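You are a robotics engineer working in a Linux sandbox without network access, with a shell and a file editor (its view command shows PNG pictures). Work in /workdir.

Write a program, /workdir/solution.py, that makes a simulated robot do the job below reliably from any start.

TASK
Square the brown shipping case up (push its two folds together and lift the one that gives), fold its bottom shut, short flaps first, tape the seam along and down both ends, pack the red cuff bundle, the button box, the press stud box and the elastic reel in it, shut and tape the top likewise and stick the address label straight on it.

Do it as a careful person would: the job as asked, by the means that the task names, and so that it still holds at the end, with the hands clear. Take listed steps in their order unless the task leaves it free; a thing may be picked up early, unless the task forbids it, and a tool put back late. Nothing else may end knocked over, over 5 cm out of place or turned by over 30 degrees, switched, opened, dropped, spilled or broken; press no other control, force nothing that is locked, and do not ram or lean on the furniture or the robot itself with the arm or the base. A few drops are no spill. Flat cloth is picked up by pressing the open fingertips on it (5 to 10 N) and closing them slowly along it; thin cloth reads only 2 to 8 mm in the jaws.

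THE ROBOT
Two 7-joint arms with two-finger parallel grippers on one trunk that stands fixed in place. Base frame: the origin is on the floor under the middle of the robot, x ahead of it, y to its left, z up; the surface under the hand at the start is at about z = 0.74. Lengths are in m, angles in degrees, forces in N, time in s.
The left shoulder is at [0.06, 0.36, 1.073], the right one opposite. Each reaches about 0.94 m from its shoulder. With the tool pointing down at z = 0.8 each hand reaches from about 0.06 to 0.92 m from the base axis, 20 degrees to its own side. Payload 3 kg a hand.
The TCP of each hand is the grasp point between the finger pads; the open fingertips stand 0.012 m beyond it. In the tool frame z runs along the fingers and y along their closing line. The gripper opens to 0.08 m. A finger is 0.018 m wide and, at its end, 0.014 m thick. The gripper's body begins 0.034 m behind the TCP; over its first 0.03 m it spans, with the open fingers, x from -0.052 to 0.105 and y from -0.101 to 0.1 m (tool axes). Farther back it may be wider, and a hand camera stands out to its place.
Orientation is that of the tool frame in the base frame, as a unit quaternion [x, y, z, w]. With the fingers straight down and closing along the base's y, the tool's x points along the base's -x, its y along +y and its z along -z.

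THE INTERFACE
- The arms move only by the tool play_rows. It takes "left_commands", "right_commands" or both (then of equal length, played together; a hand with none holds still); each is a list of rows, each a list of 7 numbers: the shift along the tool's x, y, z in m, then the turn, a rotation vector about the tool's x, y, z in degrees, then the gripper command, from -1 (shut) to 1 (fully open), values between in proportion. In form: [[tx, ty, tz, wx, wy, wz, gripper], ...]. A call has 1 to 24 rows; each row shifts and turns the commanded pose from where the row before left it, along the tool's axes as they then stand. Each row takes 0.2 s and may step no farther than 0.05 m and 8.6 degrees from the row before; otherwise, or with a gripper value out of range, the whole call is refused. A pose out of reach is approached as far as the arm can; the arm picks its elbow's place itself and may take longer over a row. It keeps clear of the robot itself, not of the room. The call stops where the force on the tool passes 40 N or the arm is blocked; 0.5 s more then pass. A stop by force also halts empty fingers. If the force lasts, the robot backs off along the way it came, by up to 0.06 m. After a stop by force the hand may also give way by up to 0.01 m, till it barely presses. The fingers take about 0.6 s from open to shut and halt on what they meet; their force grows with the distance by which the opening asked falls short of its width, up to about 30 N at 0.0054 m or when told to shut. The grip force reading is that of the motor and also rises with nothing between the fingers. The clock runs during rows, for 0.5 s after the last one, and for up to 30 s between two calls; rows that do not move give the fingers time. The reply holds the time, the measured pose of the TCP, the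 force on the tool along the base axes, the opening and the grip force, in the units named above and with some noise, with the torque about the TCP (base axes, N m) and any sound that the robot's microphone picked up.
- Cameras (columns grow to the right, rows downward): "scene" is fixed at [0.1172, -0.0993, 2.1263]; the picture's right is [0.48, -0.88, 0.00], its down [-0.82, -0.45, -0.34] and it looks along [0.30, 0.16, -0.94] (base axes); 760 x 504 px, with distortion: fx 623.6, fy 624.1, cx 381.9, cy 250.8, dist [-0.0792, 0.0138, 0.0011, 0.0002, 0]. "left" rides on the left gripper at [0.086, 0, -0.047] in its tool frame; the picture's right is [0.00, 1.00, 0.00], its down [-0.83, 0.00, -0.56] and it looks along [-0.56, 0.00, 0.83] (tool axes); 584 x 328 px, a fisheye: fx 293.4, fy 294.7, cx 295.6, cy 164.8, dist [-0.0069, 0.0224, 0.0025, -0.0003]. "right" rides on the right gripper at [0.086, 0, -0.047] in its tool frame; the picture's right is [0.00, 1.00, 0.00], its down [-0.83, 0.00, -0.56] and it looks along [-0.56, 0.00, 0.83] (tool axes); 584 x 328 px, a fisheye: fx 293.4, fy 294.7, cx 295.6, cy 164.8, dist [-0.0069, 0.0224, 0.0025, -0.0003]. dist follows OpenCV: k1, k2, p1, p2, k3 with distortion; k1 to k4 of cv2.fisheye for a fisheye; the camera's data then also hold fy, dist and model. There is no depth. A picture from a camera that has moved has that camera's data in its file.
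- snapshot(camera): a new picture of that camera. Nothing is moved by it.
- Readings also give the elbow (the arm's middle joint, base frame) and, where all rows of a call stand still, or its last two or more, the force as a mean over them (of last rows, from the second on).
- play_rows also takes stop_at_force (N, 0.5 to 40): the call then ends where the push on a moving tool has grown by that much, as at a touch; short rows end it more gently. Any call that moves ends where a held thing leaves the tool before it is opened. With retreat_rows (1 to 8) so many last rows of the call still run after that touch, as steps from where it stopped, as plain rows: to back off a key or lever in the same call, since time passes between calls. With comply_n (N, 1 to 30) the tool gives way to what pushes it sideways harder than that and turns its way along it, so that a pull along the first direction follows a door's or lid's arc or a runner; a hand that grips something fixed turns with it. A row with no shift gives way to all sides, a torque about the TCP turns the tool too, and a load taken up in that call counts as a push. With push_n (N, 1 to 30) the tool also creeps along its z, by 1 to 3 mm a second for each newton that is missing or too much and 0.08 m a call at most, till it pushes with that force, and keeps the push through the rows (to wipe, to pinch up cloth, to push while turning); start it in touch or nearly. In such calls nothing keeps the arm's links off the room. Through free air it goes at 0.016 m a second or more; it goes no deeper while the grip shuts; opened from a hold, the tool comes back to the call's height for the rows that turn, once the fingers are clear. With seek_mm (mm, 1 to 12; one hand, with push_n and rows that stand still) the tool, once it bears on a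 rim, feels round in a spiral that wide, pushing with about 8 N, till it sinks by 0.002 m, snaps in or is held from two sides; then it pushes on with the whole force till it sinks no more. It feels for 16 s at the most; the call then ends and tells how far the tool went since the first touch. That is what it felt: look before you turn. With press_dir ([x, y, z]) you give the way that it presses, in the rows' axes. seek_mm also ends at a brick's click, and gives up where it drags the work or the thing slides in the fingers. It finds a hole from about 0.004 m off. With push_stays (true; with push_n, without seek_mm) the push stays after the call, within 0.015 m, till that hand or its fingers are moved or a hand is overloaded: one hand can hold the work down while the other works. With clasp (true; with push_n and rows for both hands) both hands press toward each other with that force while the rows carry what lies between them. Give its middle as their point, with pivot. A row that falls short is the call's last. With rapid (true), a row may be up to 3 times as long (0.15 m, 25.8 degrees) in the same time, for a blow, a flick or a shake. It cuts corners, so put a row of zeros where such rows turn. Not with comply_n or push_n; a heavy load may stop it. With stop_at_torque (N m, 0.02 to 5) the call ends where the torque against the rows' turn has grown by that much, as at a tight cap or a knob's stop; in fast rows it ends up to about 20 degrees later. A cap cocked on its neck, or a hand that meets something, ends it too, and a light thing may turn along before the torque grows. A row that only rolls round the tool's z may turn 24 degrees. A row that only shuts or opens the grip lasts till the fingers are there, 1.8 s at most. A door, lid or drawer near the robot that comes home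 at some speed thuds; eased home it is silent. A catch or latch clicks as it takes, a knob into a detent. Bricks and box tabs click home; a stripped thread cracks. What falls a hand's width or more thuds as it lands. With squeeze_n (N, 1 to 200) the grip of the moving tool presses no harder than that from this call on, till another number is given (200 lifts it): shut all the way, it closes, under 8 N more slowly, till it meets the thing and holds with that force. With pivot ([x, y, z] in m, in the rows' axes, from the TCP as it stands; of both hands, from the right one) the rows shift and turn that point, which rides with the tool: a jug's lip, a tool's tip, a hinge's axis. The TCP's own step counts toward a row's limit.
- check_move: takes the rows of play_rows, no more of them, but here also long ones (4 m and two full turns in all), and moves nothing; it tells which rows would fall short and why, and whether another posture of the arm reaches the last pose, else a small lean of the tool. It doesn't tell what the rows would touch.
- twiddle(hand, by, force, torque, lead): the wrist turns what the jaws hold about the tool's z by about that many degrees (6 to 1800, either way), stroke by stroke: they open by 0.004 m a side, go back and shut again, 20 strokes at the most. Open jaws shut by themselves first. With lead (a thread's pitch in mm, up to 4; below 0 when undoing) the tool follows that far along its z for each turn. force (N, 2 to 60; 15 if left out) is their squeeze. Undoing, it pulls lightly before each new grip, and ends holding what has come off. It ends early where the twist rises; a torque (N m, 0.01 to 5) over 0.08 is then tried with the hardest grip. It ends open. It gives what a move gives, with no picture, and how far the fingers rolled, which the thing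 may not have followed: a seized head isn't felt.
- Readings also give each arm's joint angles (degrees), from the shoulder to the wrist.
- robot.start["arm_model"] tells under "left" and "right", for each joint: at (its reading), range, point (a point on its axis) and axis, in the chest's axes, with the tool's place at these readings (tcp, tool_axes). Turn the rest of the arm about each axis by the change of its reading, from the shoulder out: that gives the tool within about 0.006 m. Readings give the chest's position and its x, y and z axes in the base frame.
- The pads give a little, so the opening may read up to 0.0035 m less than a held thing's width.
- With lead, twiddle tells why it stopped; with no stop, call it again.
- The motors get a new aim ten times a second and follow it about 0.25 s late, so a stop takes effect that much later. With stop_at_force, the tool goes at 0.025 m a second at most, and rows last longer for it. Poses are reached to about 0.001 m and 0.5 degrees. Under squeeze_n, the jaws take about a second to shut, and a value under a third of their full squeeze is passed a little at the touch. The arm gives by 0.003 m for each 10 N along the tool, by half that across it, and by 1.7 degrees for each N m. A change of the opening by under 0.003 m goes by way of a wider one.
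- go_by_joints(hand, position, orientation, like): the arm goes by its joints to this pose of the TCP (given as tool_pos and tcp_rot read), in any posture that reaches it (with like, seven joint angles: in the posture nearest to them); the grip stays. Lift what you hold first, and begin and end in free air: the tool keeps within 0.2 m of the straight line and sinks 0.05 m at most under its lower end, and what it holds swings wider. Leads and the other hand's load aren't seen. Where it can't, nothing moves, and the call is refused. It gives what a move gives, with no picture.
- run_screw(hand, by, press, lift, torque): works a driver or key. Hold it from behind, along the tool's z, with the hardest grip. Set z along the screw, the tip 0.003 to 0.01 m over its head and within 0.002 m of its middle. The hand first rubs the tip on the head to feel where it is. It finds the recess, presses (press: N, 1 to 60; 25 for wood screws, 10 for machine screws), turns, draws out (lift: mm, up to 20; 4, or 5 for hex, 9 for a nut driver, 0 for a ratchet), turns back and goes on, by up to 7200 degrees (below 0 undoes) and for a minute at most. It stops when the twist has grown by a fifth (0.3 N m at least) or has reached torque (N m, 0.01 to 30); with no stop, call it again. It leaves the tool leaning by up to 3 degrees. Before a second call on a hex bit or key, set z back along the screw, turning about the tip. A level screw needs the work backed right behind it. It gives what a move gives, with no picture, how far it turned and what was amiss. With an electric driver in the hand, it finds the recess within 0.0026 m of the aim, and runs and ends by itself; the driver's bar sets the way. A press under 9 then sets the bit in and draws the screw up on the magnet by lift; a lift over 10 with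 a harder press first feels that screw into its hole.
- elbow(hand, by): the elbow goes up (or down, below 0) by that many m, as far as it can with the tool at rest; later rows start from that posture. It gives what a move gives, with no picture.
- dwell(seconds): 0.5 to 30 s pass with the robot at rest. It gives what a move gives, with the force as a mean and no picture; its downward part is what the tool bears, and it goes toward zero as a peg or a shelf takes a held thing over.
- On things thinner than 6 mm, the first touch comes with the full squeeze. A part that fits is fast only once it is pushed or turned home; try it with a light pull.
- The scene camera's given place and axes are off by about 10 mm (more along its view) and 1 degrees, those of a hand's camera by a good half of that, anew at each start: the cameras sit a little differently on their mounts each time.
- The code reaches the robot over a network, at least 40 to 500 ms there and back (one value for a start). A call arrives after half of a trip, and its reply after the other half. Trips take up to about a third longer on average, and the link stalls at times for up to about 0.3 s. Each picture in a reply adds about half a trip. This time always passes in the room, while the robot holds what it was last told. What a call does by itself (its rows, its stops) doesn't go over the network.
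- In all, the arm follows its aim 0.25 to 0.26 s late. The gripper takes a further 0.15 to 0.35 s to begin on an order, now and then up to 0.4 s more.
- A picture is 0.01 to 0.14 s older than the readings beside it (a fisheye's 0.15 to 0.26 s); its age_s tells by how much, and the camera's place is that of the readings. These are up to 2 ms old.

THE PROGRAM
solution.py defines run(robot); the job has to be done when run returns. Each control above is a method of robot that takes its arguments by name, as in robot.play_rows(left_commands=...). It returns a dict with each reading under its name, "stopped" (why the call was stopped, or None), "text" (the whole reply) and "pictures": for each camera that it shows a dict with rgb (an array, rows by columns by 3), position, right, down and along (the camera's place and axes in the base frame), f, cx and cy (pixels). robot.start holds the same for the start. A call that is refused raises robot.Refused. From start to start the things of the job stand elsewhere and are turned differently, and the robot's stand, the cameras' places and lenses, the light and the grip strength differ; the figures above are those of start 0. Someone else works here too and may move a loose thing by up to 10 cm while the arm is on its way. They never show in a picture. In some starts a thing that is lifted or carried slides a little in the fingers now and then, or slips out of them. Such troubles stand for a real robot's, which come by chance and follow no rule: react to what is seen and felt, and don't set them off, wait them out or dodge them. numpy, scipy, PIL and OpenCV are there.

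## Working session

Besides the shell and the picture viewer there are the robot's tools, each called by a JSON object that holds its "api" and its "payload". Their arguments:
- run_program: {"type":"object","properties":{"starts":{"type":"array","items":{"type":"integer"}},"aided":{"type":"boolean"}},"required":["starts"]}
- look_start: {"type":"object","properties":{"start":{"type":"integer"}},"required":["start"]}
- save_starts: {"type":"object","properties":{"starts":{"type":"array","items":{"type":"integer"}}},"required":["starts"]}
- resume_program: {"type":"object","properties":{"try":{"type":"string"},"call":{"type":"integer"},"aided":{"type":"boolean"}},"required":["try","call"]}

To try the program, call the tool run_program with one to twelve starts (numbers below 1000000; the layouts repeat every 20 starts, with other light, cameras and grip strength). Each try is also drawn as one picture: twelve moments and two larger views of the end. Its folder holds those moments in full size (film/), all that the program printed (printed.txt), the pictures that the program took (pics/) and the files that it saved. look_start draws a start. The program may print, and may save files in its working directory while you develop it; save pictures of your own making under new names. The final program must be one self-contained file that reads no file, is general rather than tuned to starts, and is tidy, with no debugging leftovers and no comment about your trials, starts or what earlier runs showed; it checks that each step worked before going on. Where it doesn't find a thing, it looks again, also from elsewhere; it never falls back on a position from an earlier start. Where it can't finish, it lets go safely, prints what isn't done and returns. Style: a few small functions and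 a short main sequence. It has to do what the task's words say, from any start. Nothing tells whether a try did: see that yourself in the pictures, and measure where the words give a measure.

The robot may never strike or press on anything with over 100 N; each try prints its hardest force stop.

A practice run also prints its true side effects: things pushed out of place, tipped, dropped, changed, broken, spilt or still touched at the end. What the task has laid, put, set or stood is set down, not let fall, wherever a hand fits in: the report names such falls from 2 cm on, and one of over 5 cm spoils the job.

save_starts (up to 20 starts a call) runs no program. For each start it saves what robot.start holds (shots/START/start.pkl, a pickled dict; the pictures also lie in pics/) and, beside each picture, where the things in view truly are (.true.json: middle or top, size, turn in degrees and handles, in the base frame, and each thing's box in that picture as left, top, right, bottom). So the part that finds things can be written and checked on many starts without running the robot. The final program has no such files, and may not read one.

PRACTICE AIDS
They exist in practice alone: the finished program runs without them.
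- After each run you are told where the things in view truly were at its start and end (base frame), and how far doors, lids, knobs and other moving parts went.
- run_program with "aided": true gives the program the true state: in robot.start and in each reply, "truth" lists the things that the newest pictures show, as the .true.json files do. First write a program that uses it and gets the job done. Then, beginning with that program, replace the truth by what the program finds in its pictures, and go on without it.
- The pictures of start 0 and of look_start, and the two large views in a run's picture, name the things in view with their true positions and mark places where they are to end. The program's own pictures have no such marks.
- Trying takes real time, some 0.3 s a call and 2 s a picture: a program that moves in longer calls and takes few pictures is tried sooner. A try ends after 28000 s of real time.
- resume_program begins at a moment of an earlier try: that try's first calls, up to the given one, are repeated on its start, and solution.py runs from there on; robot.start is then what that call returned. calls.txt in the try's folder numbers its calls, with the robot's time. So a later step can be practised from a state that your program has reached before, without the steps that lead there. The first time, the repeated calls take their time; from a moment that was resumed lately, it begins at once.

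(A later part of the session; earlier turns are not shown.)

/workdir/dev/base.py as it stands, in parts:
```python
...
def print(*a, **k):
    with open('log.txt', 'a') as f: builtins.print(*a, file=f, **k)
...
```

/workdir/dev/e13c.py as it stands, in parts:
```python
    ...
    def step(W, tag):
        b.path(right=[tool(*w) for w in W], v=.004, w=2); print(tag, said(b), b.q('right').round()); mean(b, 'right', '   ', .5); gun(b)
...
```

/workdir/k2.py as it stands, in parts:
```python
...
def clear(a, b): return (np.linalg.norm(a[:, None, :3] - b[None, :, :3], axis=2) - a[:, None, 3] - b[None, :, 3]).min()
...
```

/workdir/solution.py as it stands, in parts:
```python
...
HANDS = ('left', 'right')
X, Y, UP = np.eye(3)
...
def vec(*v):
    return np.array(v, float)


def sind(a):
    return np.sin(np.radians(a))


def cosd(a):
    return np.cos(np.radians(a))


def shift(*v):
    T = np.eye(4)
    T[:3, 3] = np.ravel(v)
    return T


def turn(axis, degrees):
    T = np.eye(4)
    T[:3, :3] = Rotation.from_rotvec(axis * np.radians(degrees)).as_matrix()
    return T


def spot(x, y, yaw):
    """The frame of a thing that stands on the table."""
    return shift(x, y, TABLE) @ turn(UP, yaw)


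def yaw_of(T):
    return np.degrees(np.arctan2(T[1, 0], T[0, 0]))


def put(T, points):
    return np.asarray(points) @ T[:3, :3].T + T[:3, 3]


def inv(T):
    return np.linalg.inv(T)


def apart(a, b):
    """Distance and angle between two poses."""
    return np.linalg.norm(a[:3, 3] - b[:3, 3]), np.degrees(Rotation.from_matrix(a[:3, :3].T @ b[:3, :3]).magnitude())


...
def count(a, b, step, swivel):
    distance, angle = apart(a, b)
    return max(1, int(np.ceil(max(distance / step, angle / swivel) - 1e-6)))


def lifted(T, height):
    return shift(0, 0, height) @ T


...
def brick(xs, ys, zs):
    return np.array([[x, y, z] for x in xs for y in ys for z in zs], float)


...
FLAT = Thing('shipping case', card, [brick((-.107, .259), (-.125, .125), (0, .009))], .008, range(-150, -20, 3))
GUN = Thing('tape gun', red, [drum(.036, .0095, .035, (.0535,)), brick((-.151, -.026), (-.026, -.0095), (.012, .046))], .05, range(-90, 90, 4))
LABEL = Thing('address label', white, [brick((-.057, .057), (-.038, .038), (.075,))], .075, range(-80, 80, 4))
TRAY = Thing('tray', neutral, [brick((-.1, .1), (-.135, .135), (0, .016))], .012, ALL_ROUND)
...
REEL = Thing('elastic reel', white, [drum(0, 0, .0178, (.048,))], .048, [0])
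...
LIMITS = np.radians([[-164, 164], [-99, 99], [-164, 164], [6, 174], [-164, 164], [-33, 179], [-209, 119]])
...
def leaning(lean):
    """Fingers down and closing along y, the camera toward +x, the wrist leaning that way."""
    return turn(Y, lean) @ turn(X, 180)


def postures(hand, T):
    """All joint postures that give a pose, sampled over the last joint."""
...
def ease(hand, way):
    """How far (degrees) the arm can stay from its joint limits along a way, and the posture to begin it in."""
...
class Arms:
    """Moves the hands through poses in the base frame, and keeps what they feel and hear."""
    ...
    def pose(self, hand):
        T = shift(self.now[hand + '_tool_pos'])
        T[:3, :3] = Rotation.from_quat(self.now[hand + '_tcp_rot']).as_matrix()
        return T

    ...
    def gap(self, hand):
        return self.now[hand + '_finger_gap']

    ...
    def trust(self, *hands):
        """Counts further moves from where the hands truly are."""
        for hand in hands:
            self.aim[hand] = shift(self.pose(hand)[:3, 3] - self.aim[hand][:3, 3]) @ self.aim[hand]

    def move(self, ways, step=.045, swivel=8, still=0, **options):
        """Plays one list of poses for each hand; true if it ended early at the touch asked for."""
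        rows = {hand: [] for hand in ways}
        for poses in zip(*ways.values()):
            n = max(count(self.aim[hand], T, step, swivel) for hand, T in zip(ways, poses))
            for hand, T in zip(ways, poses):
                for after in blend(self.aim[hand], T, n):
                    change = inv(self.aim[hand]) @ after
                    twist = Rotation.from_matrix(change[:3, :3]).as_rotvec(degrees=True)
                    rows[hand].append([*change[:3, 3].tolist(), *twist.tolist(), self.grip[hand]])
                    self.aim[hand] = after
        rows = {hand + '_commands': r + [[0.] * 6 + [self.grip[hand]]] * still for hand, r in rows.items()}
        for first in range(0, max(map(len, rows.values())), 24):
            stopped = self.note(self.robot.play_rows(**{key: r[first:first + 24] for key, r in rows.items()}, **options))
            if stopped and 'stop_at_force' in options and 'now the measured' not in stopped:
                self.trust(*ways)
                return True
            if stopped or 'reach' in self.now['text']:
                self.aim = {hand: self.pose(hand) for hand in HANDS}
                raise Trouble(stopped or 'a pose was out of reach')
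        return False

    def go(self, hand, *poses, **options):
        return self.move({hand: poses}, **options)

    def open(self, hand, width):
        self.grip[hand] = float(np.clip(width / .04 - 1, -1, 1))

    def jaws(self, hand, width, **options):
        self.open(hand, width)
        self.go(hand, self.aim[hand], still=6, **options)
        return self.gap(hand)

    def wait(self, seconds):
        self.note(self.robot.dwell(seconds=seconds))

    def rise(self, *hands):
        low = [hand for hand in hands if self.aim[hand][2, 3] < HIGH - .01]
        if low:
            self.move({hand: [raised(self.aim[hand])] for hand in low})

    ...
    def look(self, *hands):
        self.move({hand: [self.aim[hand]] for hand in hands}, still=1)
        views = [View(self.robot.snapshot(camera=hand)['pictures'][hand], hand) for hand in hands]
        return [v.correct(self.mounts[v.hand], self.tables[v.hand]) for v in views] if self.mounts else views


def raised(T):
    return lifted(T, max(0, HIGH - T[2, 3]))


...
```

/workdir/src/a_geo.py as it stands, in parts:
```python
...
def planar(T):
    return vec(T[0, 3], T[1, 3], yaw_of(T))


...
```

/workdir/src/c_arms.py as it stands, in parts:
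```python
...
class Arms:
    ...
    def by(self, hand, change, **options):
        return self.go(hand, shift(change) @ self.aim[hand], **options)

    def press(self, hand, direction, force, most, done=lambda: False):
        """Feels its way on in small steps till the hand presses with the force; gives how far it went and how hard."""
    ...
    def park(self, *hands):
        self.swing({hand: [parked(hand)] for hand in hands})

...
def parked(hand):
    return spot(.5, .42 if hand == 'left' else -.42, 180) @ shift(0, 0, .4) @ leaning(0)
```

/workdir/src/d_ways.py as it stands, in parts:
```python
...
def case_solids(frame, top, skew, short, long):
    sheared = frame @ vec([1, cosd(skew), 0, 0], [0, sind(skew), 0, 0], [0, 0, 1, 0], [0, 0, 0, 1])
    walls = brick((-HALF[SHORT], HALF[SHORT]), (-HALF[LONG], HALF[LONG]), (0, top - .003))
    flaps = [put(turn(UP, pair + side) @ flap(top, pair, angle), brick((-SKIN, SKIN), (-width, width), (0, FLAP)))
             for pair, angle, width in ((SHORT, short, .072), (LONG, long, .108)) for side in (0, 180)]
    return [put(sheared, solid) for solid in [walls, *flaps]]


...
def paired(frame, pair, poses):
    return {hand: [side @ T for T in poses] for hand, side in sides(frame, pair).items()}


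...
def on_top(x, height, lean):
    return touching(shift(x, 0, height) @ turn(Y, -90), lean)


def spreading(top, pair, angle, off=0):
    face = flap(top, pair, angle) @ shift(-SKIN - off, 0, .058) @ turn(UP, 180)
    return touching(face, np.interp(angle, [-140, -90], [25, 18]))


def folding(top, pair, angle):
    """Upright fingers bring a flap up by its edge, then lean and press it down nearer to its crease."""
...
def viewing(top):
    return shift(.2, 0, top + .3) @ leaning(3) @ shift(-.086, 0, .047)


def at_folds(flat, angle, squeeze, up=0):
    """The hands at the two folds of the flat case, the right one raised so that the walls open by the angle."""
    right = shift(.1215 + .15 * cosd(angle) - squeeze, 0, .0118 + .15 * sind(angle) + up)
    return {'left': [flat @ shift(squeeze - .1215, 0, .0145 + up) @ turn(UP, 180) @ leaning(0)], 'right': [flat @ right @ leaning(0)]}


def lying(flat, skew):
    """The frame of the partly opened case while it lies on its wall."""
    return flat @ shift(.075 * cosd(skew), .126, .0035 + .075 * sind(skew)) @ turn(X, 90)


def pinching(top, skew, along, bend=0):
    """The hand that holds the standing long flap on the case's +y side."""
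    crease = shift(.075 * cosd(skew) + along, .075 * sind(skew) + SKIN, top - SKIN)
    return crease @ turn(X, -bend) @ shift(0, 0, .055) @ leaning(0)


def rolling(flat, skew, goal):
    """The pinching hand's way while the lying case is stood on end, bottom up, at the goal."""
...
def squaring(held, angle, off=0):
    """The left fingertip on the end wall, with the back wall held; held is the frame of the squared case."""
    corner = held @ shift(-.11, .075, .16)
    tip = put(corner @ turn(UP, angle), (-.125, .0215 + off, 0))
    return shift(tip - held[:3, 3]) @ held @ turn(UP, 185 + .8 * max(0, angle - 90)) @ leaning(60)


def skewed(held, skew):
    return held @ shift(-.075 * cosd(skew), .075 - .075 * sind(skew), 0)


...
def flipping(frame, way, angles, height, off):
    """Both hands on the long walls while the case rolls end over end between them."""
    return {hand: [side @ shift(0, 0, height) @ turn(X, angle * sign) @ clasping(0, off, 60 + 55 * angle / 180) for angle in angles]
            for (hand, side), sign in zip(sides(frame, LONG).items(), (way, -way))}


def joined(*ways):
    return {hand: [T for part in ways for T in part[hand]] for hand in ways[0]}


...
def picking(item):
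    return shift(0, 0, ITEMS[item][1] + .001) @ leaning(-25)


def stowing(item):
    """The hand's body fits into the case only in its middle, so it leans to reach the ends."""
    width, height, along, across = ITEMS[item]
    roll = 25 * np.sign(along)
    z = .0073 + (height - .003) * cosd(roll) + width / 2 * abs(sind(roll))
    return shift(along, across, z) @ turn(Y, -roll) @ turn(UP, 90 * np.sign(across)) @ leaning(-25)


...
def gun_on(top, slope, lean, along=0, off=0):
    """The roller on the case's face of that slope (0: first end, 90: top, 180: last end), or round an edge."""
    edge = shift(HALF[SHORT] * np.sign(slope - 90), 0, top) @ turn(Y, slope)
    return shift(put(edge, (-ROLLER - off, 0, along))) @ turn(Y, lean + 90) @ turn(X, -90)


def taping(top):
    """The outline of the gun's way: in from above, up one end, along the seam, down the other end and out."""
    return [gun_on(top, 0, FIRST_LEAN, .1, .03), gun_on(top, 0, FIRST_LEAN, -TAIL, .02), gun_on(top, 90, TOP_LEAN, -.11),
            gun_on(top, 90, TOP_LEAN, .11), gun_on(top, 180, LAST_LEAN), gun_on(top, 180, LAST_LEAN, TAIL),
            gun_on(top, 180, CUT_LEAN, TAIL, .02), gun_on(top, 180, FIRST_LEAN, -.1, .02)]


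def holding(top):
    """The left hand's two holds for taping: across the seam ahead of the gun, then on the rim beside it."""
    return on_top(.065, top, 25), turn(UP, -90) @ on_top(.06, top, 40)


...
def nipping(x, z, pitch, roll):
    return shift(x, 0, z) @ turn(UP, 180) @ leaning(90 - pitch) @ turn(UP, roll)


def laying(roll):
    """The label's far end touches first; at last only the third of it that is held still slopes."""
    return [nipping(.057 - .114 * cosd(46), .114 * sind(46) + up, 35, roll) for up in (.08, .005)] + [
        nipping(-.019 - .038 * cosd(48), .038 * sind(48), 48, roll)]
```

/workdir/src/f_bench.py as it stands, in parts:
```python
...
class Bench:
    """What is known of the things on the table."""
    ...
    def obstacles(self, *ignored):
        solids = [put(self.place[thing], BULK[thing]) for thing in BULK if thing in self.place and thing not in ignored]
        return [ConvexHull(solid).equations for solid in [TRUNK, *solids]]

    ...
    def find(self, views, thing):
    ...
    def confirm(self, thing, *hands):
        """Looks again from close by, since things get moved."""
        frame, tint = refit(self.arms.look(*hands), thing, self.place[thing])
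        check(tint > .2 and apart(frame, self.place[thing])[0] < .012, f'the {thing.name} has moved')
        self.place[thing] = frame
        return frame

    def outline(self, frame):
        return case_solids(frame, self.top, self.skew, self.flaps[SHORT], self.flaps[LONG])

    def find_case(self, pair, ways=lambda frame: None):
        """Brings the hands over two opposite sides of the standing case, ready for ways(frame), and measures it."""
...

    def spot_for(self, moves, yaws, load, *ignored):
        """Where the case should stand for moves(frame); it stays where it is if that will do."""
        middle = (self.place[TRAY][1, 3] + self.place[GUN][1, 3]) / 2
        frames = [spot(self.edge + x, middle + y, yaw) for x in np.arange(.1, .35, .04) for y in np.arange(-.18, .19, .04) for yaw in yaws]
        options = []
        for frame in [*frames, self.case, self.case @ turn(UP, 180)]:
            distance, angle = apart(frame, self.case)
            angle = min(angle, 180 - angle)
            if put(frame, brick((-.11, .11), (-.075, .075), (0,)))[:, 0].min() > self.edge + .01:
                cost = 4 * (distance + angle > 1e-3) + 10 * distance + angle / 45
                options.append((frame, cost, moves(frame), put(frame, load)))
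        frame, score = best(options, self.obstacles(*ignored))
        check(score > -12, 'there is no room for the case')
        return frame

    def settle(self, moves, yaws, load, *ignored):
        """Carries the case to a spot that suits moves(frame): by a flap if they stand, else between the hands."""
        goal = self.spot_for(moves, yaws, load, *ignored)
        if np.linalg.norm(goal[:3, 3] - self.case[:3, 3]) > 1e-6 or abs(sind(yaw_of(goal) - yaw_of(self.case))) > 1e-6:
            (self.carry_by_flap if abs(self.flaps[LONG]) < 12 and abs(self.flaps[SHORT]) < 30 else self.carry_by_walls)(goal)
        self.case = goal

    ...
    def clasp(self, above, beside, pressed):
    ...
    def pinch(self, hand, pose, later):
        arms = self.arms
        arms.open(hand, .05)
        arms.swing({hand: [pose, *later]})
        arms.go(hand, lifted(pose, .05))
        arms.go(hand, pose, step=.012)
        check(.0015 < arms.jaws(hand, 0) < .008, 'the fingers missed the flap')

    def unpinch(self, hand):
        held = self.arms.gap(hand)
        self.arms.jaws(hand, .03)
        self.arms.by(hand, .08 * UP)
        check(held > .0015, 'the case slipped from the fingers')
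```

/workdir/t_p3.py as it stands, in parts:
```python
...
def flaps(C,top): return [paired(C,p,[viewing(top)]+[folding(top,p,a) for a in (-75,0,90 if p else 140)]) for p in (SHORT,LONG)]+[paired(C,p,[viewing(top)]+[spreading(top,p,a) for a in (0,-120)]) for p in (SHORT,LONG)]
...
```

```bash
cd /workdir && cat > src/g_job.py <<'E'


# ---------------------------------------------------------------- squaring up

def opening(flat):
    return joined(at_folds(flat, 0, -.012, .1), at_folds(flat, 0, -.012), at_folds(flat, 52, 0))


def slide_clear(bench):
    """Drags the flat case to where the hands can get at its folds."""
    arms, flat = bench.arms, bench.place[FLAT]
    rim = np.mgrid[-.11:.261:.037, -.125:.126:.05, .01:.02:.02].reshape(3, -1).T
    options = []
    for dx, dy in itertools.product(np.arange(-6, 7) * .02, repeat=2):
        frame = shift(dx, dy, 0) @ flat
        if put(frame, brick((-.11, .11), (-.05, .05), (0,)))[:, 0].min() > bench.edge:
            nip = lying(frame, 20) @ pinching(INVERTED, 20, -.04, 45)
            moves = [opening(frame), {'right': [lifted(nip, .1), nip @ shift(0, 0, -.06), nip]}]
            options.append(((dx, dy), 6 * bool(dx or dy) + 30 * np.hypot(dx, dy), moves, put(frame, rim)))
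    drag = best(options, bench.obstacles())[0]
    check(drag, 'there is no room to open the case')
    if any(drag):
        pose = flat @ shift(.075, 0, .022) @ leaning(0)
        arms.open('right', .08)
        arms.park('left')
        arms.swing({'right': [pose]})
        arms.go('right', lifted(pose, .12))
        pose = bench.confirm(FLAT, 'right') @ shift(.075, 0, .022) @ leaning(0)
        arms.go('right', lifted(pose, .02))
        check(arms.go('right', lifted(pose, -.008), stop_at_force=3), 'the flat case is not there')
        arms.go('right', *[arms.aim['right']] * 5, shift(*drag, 0) @ arms.aim['right'], step=.009, push_n=8)
        arms.trust('right')
        arms.by('right', .2 * UP)
        bench.place[FLAT] = refit(arms.look('right'), FLAT, shift(*drag, 0) @ bench.place[FLAT])[0]


def open_case(bench):
    """Pushes the two folds together and lifts the right one."""
    arms = bench.arms
    slide_clear(bench)
    arms.grip = dict.fromkeys(HANDS, -1.)
    arms.swing(opening(bench.place[FLAT]))
    arms.move(at_folds(bench.place[FLAT], 0, -.012, .14))
    flat = bench.confirm(FLAT, *HANDS)
    arms.move(at_folds(flat, 2, -.012, .03))
    check(not arms.move(at_folds(flat, 2, -.012), stop_at_force=8), 'a fingertip came down on something')
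    arms.go('left', *at_folds(flat, 2, 0)['left'], step=.004)
    check(arms.go('right', *at_folds(flat, 2, .02)['right'], step=.003, stop_at_force=4), 'the folds are not where I saw them')
    slack = shift(arms.aim['right'][:3, 3] - at_folds(flat, 2, 0)['right'][0][:3, 3])

    def work(steps, **options):
        ways = joined(*[at_folds(flat, angle, squeeze) for angle, squeeze in steps])
        arms.move({'left': ways['left'], 'right': [slack @ T for T in ways['right']]}, **options)
    work([(2, .01)], step=.003)
    work([(7, .01), (12, .008), (22, .004), (32, .002), (42, .001), (52, .0005)], step=.006)
    arms.wait(8)
    work([(42, 0), (32, 0), (22, -.001), (17, -.012)], step=.006)
    arms.move(at_folds(flat, 17, -.02, .17))
    views = arms.look(*HANDS)
    x, tint = fit(views, card, lambda x: case_solids(lying(spot(*x[:3]), x[3]), INVERTED, x[3], 0, 0), vec(*planar(flat), 20), (.004, .004, 2, 4))
    bench.place[FLAT], bench.skew = spot(*x[:3]), x[3]
    check(tint > .4 and bench.skew > 13, 'the case did not open')


def stand_case(bench):
    """Takes the opened case by a bottom flap and stands it up, bottom upward; the hand keeps holding it."""
    arms, flat, skew = bench.arms, bench.place[FLAT], bench.skew
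    swept = np.vstack([solid for a in (17, 60, 100, 136) for solid in case_solids(skewed(np.eye(4), a), INVERTED, a, 0, 0)[:1]])

    def moves(held):
        return [{'right': rolling(flat, skew, skewed(held, skew))[::3]},
                {'left': [lifted(squaring(held, 15, .03), .2), *[squaring(held, a) for a in (15, 60, 100, 136)]]}]
    bench.case = flat
    held = bench.spot_for(moves, (-105, -90, -75, -60), swept, stay=False)
    way = rolling(flat, skew, skewed(held, skew))
    under = put(lying(flat, skew), (.075 * cosd(skew) - .04, .075 * sind(skew) + SKIN, INVERTED - SKIN + FLAP))
    entry = shift(under - way[0][:3, 3]) @ way[0] @ shift(0, -.02, .012)
    arms.open('right', .05)
    arms.park('left')
    arms.swing({'right': [entry @ shift(0, 0, -.06), *way]})
    arms.go('right', lifted(entry @ shift(0, 0, -.06), .08), entry @ shift(0, 0, -.05))
    arms.go('right', entry, way[0], step=.01)
    check(.0015 < arms.jaws('right', 0) < .012, 'the fingers missed the flap')
    arms.go('right', *way[1:], step=.015, swivel=4)
    check(arms.gap('right') > .0015, 'the case slipped from the fingers')
    arms.by('right', -.005 * UP, step=.003)
    bench.case = skewed(held, skew)
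    bench.sought.remove(FLAT)


def square_case(bench):
    """Bends the walls' creases well past square, since card springs back."""
    arms, held = bench.arms, bench.case @ inv(skewed(np.eye(4), bench.skew))
    if arms.grip['right'] > -1:
        arms.park('left')
        bench.pinch('right', bench.case @ pinching(INVERTED, bench.skew, -.04), [])
    way = [squaring(held, angle) for angle in np.linspace(bench.skew, 136, 14)]
    start = squaring(held, bench.skew, .02)
    outside = shift(-.07 * held[:3, 0]) @ start
    arms.open('left', 0)
    arms.swing({'left': [outside, start, *way]})
    arms.go('left', outside, start, step=.03)
    arms.go('left', *way, step=.01)
    arms.wait(5)
    arms.go('left', *[squaring(held, angle) for angle in (120, 100, 85, 70)], step=.01)
    arms.by('left', -.06 * held[:3, 0] + .15 * UP)
    bench.case, bench.skew = skewed(held, 84), 84
    bench.unpinch('right')
    bench.find_case(SHORT)
    check(abs(bench.skew - 90) < 15, 'the case is not square')


# ---------------------------------------------------------------- flaps

def make_room_for_flaps(bench):
    top = bench.top

    def moves(frame):
        folds = [paired(frame, pair, [viewing(top), spreading(top, pair, 0), spreading(top, pair, -115),
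                                      *[folding(top, pair, a) for a in (-75, 0, last)]]) for pair, last in ((SHORT, 140), (LONG, 90))]
        return folds + [{'left': [lifted(frame @ stowing(item), .17), frame @ stowing(item)]} for item in ITEMS if top == UPRIGHT]
    bench.settle(moves, range(-90, 90, 15), np.vstack(case_solids(np.eye(4), top, 90, -110, -115)))


def spread(bench, pair, angle, seconds):
    """Bends two opposite flaps outward."""
    arms, top = bench.arms, bench.top
    arms.grip = dict.fromkeys(HANDS, -1.)
    bench.find_case(pair, lambda frame: paired(frame, pair, [spreading(top, pair, 0), spreading(top, pair, angle)]))
    first = bench.flaps[pair]
    inside = spreading(top, pair, first, .016)
    arms.move(paired(bench.case, pair, [lifted(inside, .045)]))
    arms.move(paired(bench.case, pair, [inside]), step=.015)
    arms.move(paired(bench.case, pair, [spreading(top, pair, a) for a in np.linspace(first, angle, 9)]), step=.008)
    arms.wait(seconds)
    arms.move(paired(bench.case, pair, [spreading(top, pair, a) for a in np.linspace(angle, -42, 4)]), step=.012)
    arms.move(paired(bench.case, pair, [shift(.04, 0, .1) @ spreading(top, pair, -42)]))
    bench.flaps[pair] = .56 * angle


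def fold(bench, pair):
    """Folds two opposite flaps in and holds them so that their creases set; the short ones go well past level."""
    arms, top = bench.arms, bench.top
    last, rest, seconds = (143, 83, 30) if pair == SHORT else (92, 40, 20)
    arms.grip = dict.fromkeys(HANDS, -1. if pair == SHORT else 1.)
    bench.find_case(pair, lambda frame: paired(frame, pair, [folding(top, pair, a) for a in (min(0, bench.flaps[pair]), 0, last)]))
    first = min(bench.flaps[pair] - 10, -12)
    outside = shift(.012, 0, 0) @ folding(top, pair, first)
    arms.move(paired(bench.case, pair, [lifted(outside, .07), outside]), step=.03)
    arms.move(paired(bench.case, pair, [folding(top, pair, a) for a in np.linspace(first, 0, 6)]), step=.007)
    way = paired(bench.case, pair, [folding(top, pair, a) for a in np.linspace(10, last, 10)])
    check(not arms.move(way, step=.005, stop_at_force=24), 'the flaps jam')
    arms.wait(seconds)
    arms.move(paired(bench.case, pair, [folding(top, pair, a) for a in np.linspace(last, rest - 15, 5)]), step=.008)
    arms.move(paired(bench.case, pair, [shift(.05, 0, .1) @ folding(top, pair, rest - 15)]))
    bench.flaps[pair] = rest


def turn_over(bench):
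    arms = bench.arms

    def roll(frame, way, off=0):
        return joined(flipping(frame, way, [0], .088, off), flipping(frame, way, range(0, 181, 10), .18, off),
                      flipping(frame, way, [180], .105, off))

    def moves(frame, way):
        ends = flipping(frame, way, [0], .088, .03), flipping(frame, way, range(0, 181, 30), .18, 0), flipping(frame, way, [180], .09, .03)
        return [joined(*ends)]
    load = np.vstack(bench.outline(np.eye(4)))
    way = max((1, -1), key=lambda way: bench.rate(lambda frame: moves(frame, way), range(-45, 46, 15), load)[1])
    bench.settle(lambda frame: moves(frame, way), range(-45, 46, 15), load)
    bench.find_case(LONG, lambda frame: moves(frame, way)[0])
    case = bench.case
    bench.clasp(flipping(case, way, [0], .2, .03), flipping(case, way, [0], .088, .018), flipping(case, way, [0], .088, -.0055))
    arms.move(roll(case, way, -.0055), step=.015, swivel=5)
    arms.move(flipping(case, way, [180], .0905, -.0055), step=.003)
    bench.top, bench.flaps = UPRIGHT, {SHORT: 0, LONG: 0}
    arms.move(flipping(case, way, [180], .0905, .02), step=.005)
    arms.move(flipping(case, way, [180], .3, .06))


# ---------------------------------------------------------------- taping

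def tape(bench):
    """Fetches the gun, tapes the seam along and down both ends, and puts the gun back."""
    arms, top = bench.arms, bench.top

    def carry(frame):
        grip = bench.place[GUN] @ GUN_ROLLER @ GUN_GRIP
        high = lifted(grip, top + .27)
        return [grip, high, *[frame @ T @ GUN_GRIP for T in taping(top)], high]

    def moves(frame):
        holds = [frame @ T for T in holding(top)]
        return [{'right': carry(frame)[1:]}, {'left': [raised(holds[0]), *holds]}]
    bench.settle(moves, range(-195, -89, 15), np.vstack(bench.outline(np.eye(4))))
    bench.find_case(LONG)
    arms.park('left')
    arms.open('right', .052)
    arms.swing({'right': carry(bench.case)})
    arms.go('right', lifted(carry(bench.case)[0], .2))
    bench.confirm(GUN, 'right')
    arms.go('right', lifted(carry(bench.case)[0], .08))
    bench.confirm(GUN, 'right')
    grip, high, entry, ready, *_, leave, _ = carry(bench.case)
    arms.go('right', lifted(grip, .025))
    arms.go('right', grip, step=.005)
    check(abs(arms.jaws('right', 0) - .022) < .003, 'the fingers missed the handle of the tape gun')
    try:
        arms.by('right', .03 * UP, step=.005)
        arms.go('right', high, step=.03)
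        arms.go('right', entry, ready, step=.03, swivel=5)
        run_gun(bench)
    finally:
        arms.rise('left')
        if arms.gap('right') > .01:
            arms.go('right', lifted(arms.aim['right'], max(0, high[2, 3] - arms.aim['right'][2, 3])), high, lifted(grip, .02), step=.035, swivel=6)
            arms.go('right', lifted(grip, -.004), step=.004, stop_at_force=3)
            arms.jaws('right', .052)
            arms.by('right', .1 * UP)
    bench.flaps = {SHORT: 90, LONG: 90}


def run_gun(bench):
    """The left hand holds the case down; the tape is heard ripping off the roll wherever the roller presses it on."""
    arms, case, top, grip = bench.arms, bench.case, bench.top, GUN_GRIP
    ahead, rim = (case @ T for T in holding(top))

    def roll(*places, step=.005):
        arms.go('right', *[case @ gun_on(top, *place) @ grip for place in places], step=step, swivel=2.5)

    def heard(word):
        return arms.heard.count(word)
    arms.open('left', .08)
    arms.swing({'left': [ahead, rim]})
    arms.go('left', lifted(ahead, .08))
    arms.go('left', ahead, step=.008)
    check(arms.press('left', -UP, 20, .012)[1] > 10, 'the case is not under my hand')

    arms.heard = []
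    roll((0, FIRST_LEAN, -TAIL, .003))
    off = .003 - arms.press('right', case[:3, 0], 6, .012, lambda: heard('rip'))[0]
    for jab in (.004, .007, .01):
        if not heard('rip'):
            roll((0, FIRST_LEAN, -TAIL, off + .006), (0, FIRST_LEAN, -TAIL, off - jab), (0, FIRST_LEAN, -TAIL, off), step=.02)
    roll((0, FIRST_LEAN, -TAIL, off), (0, FIRST_LEAN, -.005, off), (0, FIRST_LEAN, 0, 0))
    first = heard('rip')
    roll((30, 21, 0, .003), (60, 18, 0, .003), (90, TOP_LEAN, -.106, .003))
    off = .003 - arms.press('right', -UP, 9, .014)[0]
    roll((90, TOP_LEAN, -.04, off))

    arms.by('left', .03 * UP, step=.008)
    arms.go('left', shift(.03 * case[:3, 0] - .1 * case[:3, 1]) @ lifted(ahead, .05), lifted(rim, .06), lifted(rim, .012))
    arms.go('left', lifted(rim, .002), step=.005)
    arms.press('left', -UP, 18, .012)
    roll((90, TOP_LEAN, .108, off))
    seam = heard('rip') - first
    grip = shift(-off - .003, 0, 0) @ grip
    roll(*[(slope, np.interp(slope, [90, 180], [TOP_LEAN, LAST_LEAN]), 0, 0) for slope in (91, 105, 120, 135, 150, 165, 180)], (180, LAST_LEAN, .006, 0), step=.008)
    off = -arms.press('right', -case[:3, 0], 6, .009)[0]
    roll((180, LAST_LEAN, TAIL, off))
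    last = heard('rip') - first - seam
    arms.heard = []
    roll((180, 52, TAIL, off / 2), step=.009)
    for lean in (47, 43, 39, CUT_LEAN):
        if not heard('snap'):
            roll((180, lean, TAIL, off / 2), step=.009)
    roll((180, CUT_LEAN + 5, TAIL, .025), step=.009)
    arms.go('right', case @ taping(top)[-1] @ grip, step=.03, swivel=5)
    log('rips', first, seam, last, 'snaps', heard('snap'))


# ---------------------------------------------------------------- packing and labelling

def pack(bench, item):
    arms, (width, *_) = bench.arms, ITEMS[item]
    drop = bench.case @ stowing(item)

    def way(yaw):
        grip = bench.place[item] @ turn(UP, yaw) @ picking(item)
        return [lifted(grip, .2), grip, lifted(grip, .2), lifted(drop, .17), drop]
    yaws = range(0, 360, 30 if item is REEL else 180)
    yaw = best([(yaw, 0, [{'left': way(yaw)[:2]}], NOTHING) for yaw in yaws], [])[0]
    arms.open('left', width + .016)
    arms.swing({'left': way(yaw)})
    arms.go('left', lifted(way(yaw)[1], .08))
    bench.confirm(item, 'left')
    _, grip, high, over, _ = way(yaw)
    arms.go('left', lifted(grip, .035))
    check(not arms.go('left', grip, step=.006, stop_at_force=5), 'the fingers came down on something')
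    check(abs(arms.jaws('left', 0) - width) < .005, f'the fingers missed the {item.name}')
    arms.go('left', high, step=.025)
    arms.go('left', over, lifted(drop, .03), step=.035, swivel=6)
    arms.go('left', lifted(drop, -.006), step=.004, stop_at_force=3)
    arms.jaws('left', width + .007)
    bench.sought.remove(item)
    del bench.place[item]
    arms.by('left', .17 * UP, step=.025)


def label(bench):
    """The right hand lays the label on one top flap; the left presses it on while the right lets go."""
    arms = bench.arms

    def target(frame):
        return frame @ shift(0, .037 * side, UPRIGHT)

    def fetch(frame):
        nip = bench.place[LABEL] @ nipping(-.057, .075, 40, roll)
        out = bench.place[LABEL] @ nipping(-.077, .09, 40, roll)
        return [nip @ shift(0, 0, -.05), nip, out, lifted(out, .17), *[target(frame) @ T for T in laying(roll)]]

    def moves(frame):
        return [{'right': fetch(frame)[3:]}, {'left': [lifted(target(frame) @ on_top(.03, 0, 45), up) for up in (.2, 0)]}]
    side, roll = 1, -90
    bench.settle(moves, range(15, 136, 15), np.vstack(bench.outline(np.eye(4))))
    bench.find_case(SHORT)
    arms.park('left')
    arms.open('right', .03)
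    arms.swing({'right': fetch(bench.case)})
    arms.go('right', fetch(bench.case)[0])
    bench.confirm(LABEL, 'right')
    before, nip, out, high, over, *lay = fetch(bench.case)
    arms.go('right', before, nip, step=.008)
    arms.jaws('right', 0)
    arms.go('right', out, step=.004)
    arms.go('right', high, step=.015)
    arms.go('right', over, step=.025, swivel=5)
    arms.go('right', *lay, step=.006, swivel=3)
    place = target(bench.case)
    arms.open('left', .03)
    arms.swing({'left': [place @ on_top(.03, 0, 45)]})
    for x in (.038, .002, -.038):
        arms.go('left', place @ on_top(x, .03, 45))
        arms.go('left', place @ on_top(x, .002, 45), step=.007)
        arms.press('left', -UP, 9, .009)
        if x == .002:
            arms.jaws('right', .008)
            arms.by('right', -.04 * place[:3, 0], step=.004)
            arms.by('right', -.08 * place[:3, 0] + .1 * UP)
        arms.by('left', .03 * UP, step=.01)
    arms.rise(*HANDS)


# ---------------------------------------------------------------- the job

def steps():
    shut = [('fold the short flaps', fold, SHORT), ('fold the long flaps', fold, LONG), ('tape the seam', tape)]
    return [('find the things', Bench.survey), ('open the case', open_case), ('stand the case up', stand_case), ('square the case', square_case),
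            ('move the case', make_room_for_flaps), ('spread the long flaps', spread, LONG, -105, 1), *shut,
            ('turn the case over', turn_over), ('move the case', make_room_for_flaps),
            ('spread the long flaps', spread, LONG, -118, 15), ('spread the short flaps', spread, SHORT, -112, 2),
            ('park', lambda bench: (bench.find_case(SHORT), bench.arms.park('right'))),
            *[('pack the ' + item.name, pack, item) for item in ITEMS], *shut, ('stick the label on', label)]
E
python3 - <<'E'
s=open('/workdir/src/f_bench.py').read()
a=s.index('    def spot_for('); b=s.index('    def settle(')
s=s[:a]+'''    def rate(self, moves, yaws, load, stay=True):
        """The best spot for the case for moves(frame), and its worth; it stays where it is if that will do."""
        middle = (self.place[TRAY][1, 3] + self.place[GUN][1, 3]) / 2
        frames = [spot(self.edge + x, middle + y, yaw) for x in np.arange(.1, .35, .04) for y in np.arange(-.18, .19, .04) for yaw in yaws]
        options = []
        for frame in frames + [self.case, self.case @ turn(UP, 180)] * stay:
            distance, angle = apart(frame, self.case)
            angle = min(angle, 180 - angle)
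            if put(frame, brick((-.11, .11), (-.075, .075), (0,)))[:, 0].min() > self.edge + .01:
                cost = 4 * (distance + angle > 1e-3) + 10 * distance + angle / 45
                options.append((frame, cost, moves(frame), put(frame, load)))
        return best(options, self.obstacles())

    def spot_for(self, *needs, **options):
        frame, score = self.rate(*needs, **options)
        check(score > -14, 'there is no room for the case')
        return frame

'''+s[b:]
s=s.replace("def settle(self, moves, yaws, load, *ignored):","def settle(self, moves, yaws, load):").replace("self.spot_for(moves, yaws, load, *ignored)","self.spot_for(moves, yaws, load)")
open('/workdir/src/f_bench.py','w').write(s)
E
cat > src/z_dev.py <<'E'


# ---------------------------------------------------------------- development only
import builtins, pickle, sys, time, traceback, base64
np.set_printoptions(precision=4, suppress=True, linewidth=170)
TRUTH = {}
def log(*a):
    for name in ('log.txt', 'trace.txt'):
        with open(name, 'a') as f: builtins.print(*a, file=f)
class Spy:
    def __init__(s, robot, n=0):
        s.r, s.start, s.Refused, s.n = robot, robot.start, robot.Refused, n; s.keep(robot.start)
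    def keep(s, rep):
        s.last = rep if 't' in rep else s.last
        for t in rep.get('truth') or []: TRUTH[t['name']] = t
        return rep
    def __getattr__(s, name):
        def call(**kw):
            s.n += 1; rep = s.keep(getattr(s.r, name)(**kw)); f = sys._getframe(1); where = []
            while f and f.f_code.co_name != 'run':
                if f.f_code.co_name not in ('move', 'go', 'by', 'look', '<listcomp>', '<dictcomp>', 'spy_find', 'spy_confirm', 'attempt'): where.append(f'{f.f_code.co_name}:{f.f_lineno}')
                f = f.f_back
            extra = [l[:150] for l in rep['text'].split('\n') if (':' not in l[:22] and 'allow a turn' not in l) or l.startswith('heard')]
            with open('trace.txt', 'a') as o:
                if name == 'snapshot':
                    builtins.print(s.n, 'snap', kw['camera'], where[0], state(rep.get('truth')), file=o)
                else:
                    hs = [h for h in HANDS if h + '_commands' in kw or kw.get('hand') == h or name == 'dwell']
                    builtins.print(s.n, f"{rep['t']:.0f}s", '<'.join(where[:2]), *[f"{h[0]} {np.round(rep[h + '_tool_pos'], 3)} F{np.array(rep[h + '_force'])} T{np.linalg.norm(rep[h + '_ft_torque']):.2f} g{rep[h + '_finger_gap']} m{np.min([np.array(rep[h + '_joint angles']) - np.degrees(LIMITS[:, 0]), np.degrees(LIMITS[:, 1]) - rep[h + '_joint angles']]):.0f}" for h in hs], *extra, file=o)
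            return rep
        return call
def state(truth):
    s = ''
    for t in truth or []:
        n = t['name']
        if n in ('brown shipping case', 'address label'): s += f" {n[-5:]} {t['centre']} {t['yaw']} {t['tilt']};"
        elif 'now' in t and (abs(t['now']) > 1.5 and 'wall' not in n or 'wall' in n and 'w=' not in s): s += ' ' + ''.join(w[0] if w not in ('back', 'bottom') else w[:2] for w in n.split()[3:]) + f"={t['now']:g}"
    return s
SEEN = []
def spy_look(self, *hands, look=Arms.look):
    TRUTH.clear(); views = look(self, *hands); SEEN[:] = views; return views
Arms.look = spy_look
def true_case():
    W = {n.split()[3]: t for n, t in TRUTH.items() if n.endswith('wall')}; c = TRUTH.get('brown shipping case')
    if c: W['front'] = c
    for a, b in (('front', 'back'), ('left', 'right')):
        if a in W and b in W: return (np.array(W[a]['centre']) + W[b]['centre']) / 2, c['yaw'] if c else None
    return None, None
def spy_find(self, pair, ways=lambda frame: None, find=Bench.find_case):
    before = (self.case, self.top, self.skew, dict(self.flaps))
    try: find(self, pair, ways)
    finally:
        P, yaw = true_case(); err = '' if P is None else f"err {put(inv(self.case), P)[:2] * -1000} " + ('' if yaw is None else f'{(yaw_of(self.case) - yaw + 90) % 180 - 90:.1f}')
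        log('  case', planar(self.case), f'skew {self.skew:.0f} flaps {self.flaps[SHORT]:.0f} {self.flaps[LONG]:.0f} moved {apart(before[0], self.case)[0] * 1000:.0f}', err, '|', state(TRUTH.values()).split(';')[-1])
        with open('cases.pkl', 'ab') as f: pickle.dump((before, [(v.hand, v.gap, v.pose, cv2.imencode('.png', v.rgb)[1], v.focal, v.centre, v.lens) for v in SEEN], self.arms.tables, dict(TRUTH)), f)
Bench.find_case = spy_find
def spy_refit(views, thing, frame, refit=refit):
    new, tint = refit(views, thing, frame)
    if len(views) < 3: log(f'  refit {thing.name} tint {tint:.2f}', planar(inv(frame) @ new))
    return new, tint
refit = spy_refit
def spy_best(options, obstacles, best=best):
    t = time.process_time(); w, s = best(options, obstacles); log(f'  best of {len(options)}:', planar(w) if isinstance(w, np.ndarray) else w, f'{s:.0f} cpu {time.process_time() - t:.0f}'); return w, s
best = spy_best
def dump(bench, k, n):
    a = bench.arms; S = dict(k=k, n=n, place={t.name: T for t, T in bench.place.items()}, sought=[t.name for t in bench.sought],
        bench={key: v for key, v in vars(bench).items() if key not in ('arms', 'place', 'sought')}, arms={key: v for key, v in vars(a).items() if key not in ('robot', 'now')})
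    with open('states.pkl', 'ab') as f: pickle.dump(S, f)
def restore(bench, S):
    N = {t.name: t for t in bench.sought}; bench.place = {N[n]: T for n, T in S['place'].items()}; bench.sought = [N[n] for n in S['sought']]
    vars(bench).update(S['bench']); vars(bench.arms).update(S['arms'])
RESUME, LAST = None, 99
def run(robot):
    S = pickle.loads(base64.b64decode(RESUME)) if RESUME else dict(k=0, n=0)
    robot = Spy(robot, S['n']); bench = Bench(Arms(robot))
    if RESUME: restore(bench, S)
    for k, (name, step, *args) in list(enumerate(steps()))[S['k']:LAST]:
        dump(bench, k, robot.n); log(f"#{k} {name} (call {robot.n}, t {robot.last['t']:.0f})")
        try: step(bench, *args)
        except (Trouble, robot.Refused) as e: log('TROUBLE', e, 'call', robot.n, [f'{f.name}:{f.lineno}' for f in traceback.extract_tb(e.__traceback__)][1:]); break
        except Exception as e: log(traceback.format_exc()); break
    log('end', robot.n, robot.last['t'], 'grip', robot.last['left_grip_force'], robot.last['right_grip_force'])
    robot.snapshot(camera='scene')
E
cat > mk <<'E'
#!/usr/bin/env python3
"""./mk [final] | ./mk [last=N] [from=RUN:step] [add=file]"""
import sys,glob,pickle,base64,ast
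o=dict(a.split('=',1) if '=' in a else (a,1) for a in sys.argv[1:])
s=''.join(open(f).read() for f in sorted(glob.glob('/workdir/src/*.py')) if 'final' not in o or 'z_dev' not in f)
if 'last' in o: s+=f"LAST = {o['last']}\n"
if 'from' in o:
    r,k=o['from'].split(':'); f=open(f'/workdir/runs/{r}/states.pkl','rb')
    while True:
        S=pickle.load(f)
        if S['k']==int(k): break
    s+=f"RESUME = {base64.b64encode(pickle.dumps(S))!r}\n"; print('resume',r,'call',S['n'])
if 'add' in o: s+=open(o['add']).read()
ast.parse(s); open('/workdir/solution.py','w').write(s); print(len(s.split('\n')),'lines')
E
chmod +x mk; ./mk; cat > t_mock.py <<'E'
"""kinematic mock: checks python errors + planner on saved layouts"""
import sys,os,pickle,glob
src=''.join(open(f).read() for f in sorted(glob.glob('/workdir/src/*.py')) if 'z_dev' not in f)
exec(src); np.set_printoptions(precision=3,suppress=True,linewidth=170)
LAY=pickle.load(open('/workdir/layouts.pkl','rb')); out=[]
def log(*a): pass
class Fake:
    class Refused(Exception): pass
    def __init__(s):
        s.T={h:parked(h) for h in HANDS}; s.t=0; s.n=0; s.start=s.rep()
    def rep(s,stopped=None):
        d=dict(text='',stopped=stopped,t=s.t); s.n+=1
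        for h in HANDS: d.update({h+'_tool_pos':s.T[h][:3,3],h+'_tcp_rot':Rotation.from_matrix(s.T[h][:3,:3]).as_quat(),h+'_force':[0,0,0],h+'_finger_gap':.022})
        return d
    def play_rows(s,**k):
        for h in HANDS:
            R=k.get(h+'_commands',[]); assert len(R)<=24
            for r in R:
                assert np.linalg.norm(r[:3])<=.05 and np.linalg.norm(r[3:6])<=8.6,r
                s.T[h]=s.T[h]@shift(r[:3])@turn(vec(*r[3:6]),1)
                if not len(postures(h,s.T[h])): out.append(f'UNREACH {h} '+sys._getframe(2).f_code.co_name+sys._getframe(3).f_code.co_name)
            if R: n=len(R)
        s.t+=.2*n+.8; return s.rep()
    def dwell(s,seconds): s.t+=seconds; return s.rep()
    def go_by_joints(s,hand,position,orientation,like):
        s.T[hand]=shift(position); s.T[hand][:3,:3]=Rotation.from_quat(orientation).as_matrix(); s.t+=3; return s.rep()
def check(good,what):
    if not good and ('room' in what or 'reach' in what): out.append('FAIL '+what)
Arms.look=lambda s,*h:[]
def fit(views,tint,solids,x,steps,slack=0): return x,1
def best(o,ob,b=best):
    w,s=b(o,ob); out.append((f'({w[0,3]:.2f},{w[1,3]:.2f},{yaw_of(w):.0f})' if isinstance(w,np.ndarray) else str(np.round(w,2).tolist() if not isinstance(w,tuple) or not isinstance(w[0],str) else w[0][0]))+f'{s:.0f}'); return w,s
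def swing(self,ways,f=Arms.swing):
    for h,w in ways.items():
        m=ease(h,[raised(w[0]),*w])[0]
        if m<4: out.append(f'[{h[0]}{m:.0f} {sys._getframe(1).f_code.co_name}]')
    f(self,ways)
Arms.swing=swing
for k in eval(sys.argv[1]):
    F,e=LAY[k]; r=Fake(); b=Bench(Arms(r)); b.edge=.33 if k==6 else e; b.place={t:F[t.name] for t in b.sought}; out.clear()
    for i,(name,step,*a) in list(enumerate(steps()))[1:]:
        n=len(out); step(b,*a)
        if len(out)>n: out.insert(n,'| '+step.__name__[:5])
    print(k,*out,f't {r.t:.0f} calls {r.n}',flush=True)
E
time python3 t_mock.py '[15]'
```

```text
1284 lines
15 | open_ [0.02, 0.04]9 | stand (0.51,0.06,-105)12 | make_ (0.55,0.02,75)11 r-0 | sprea UNREACH right spread<module> | fold UNREACH right riseswing | tape (0.55,0.02,-135)11 | turn_ (0.55,0.02,30)12 (0.51,-0.02,0)-27 (0.55,0.02,30)12 | make_ (0.55,0.02,-150)16 | pack 18016 [l-1 pack] | pack 18016 | pack 18016 [l1 pack] | pack 33016 | tape (0.59,0.06,-150)11 | label (0.59,0.06,30)16 t 984 calls 388
real	0m27.836s
user	0m27.413s
sys	0m0.172s
```

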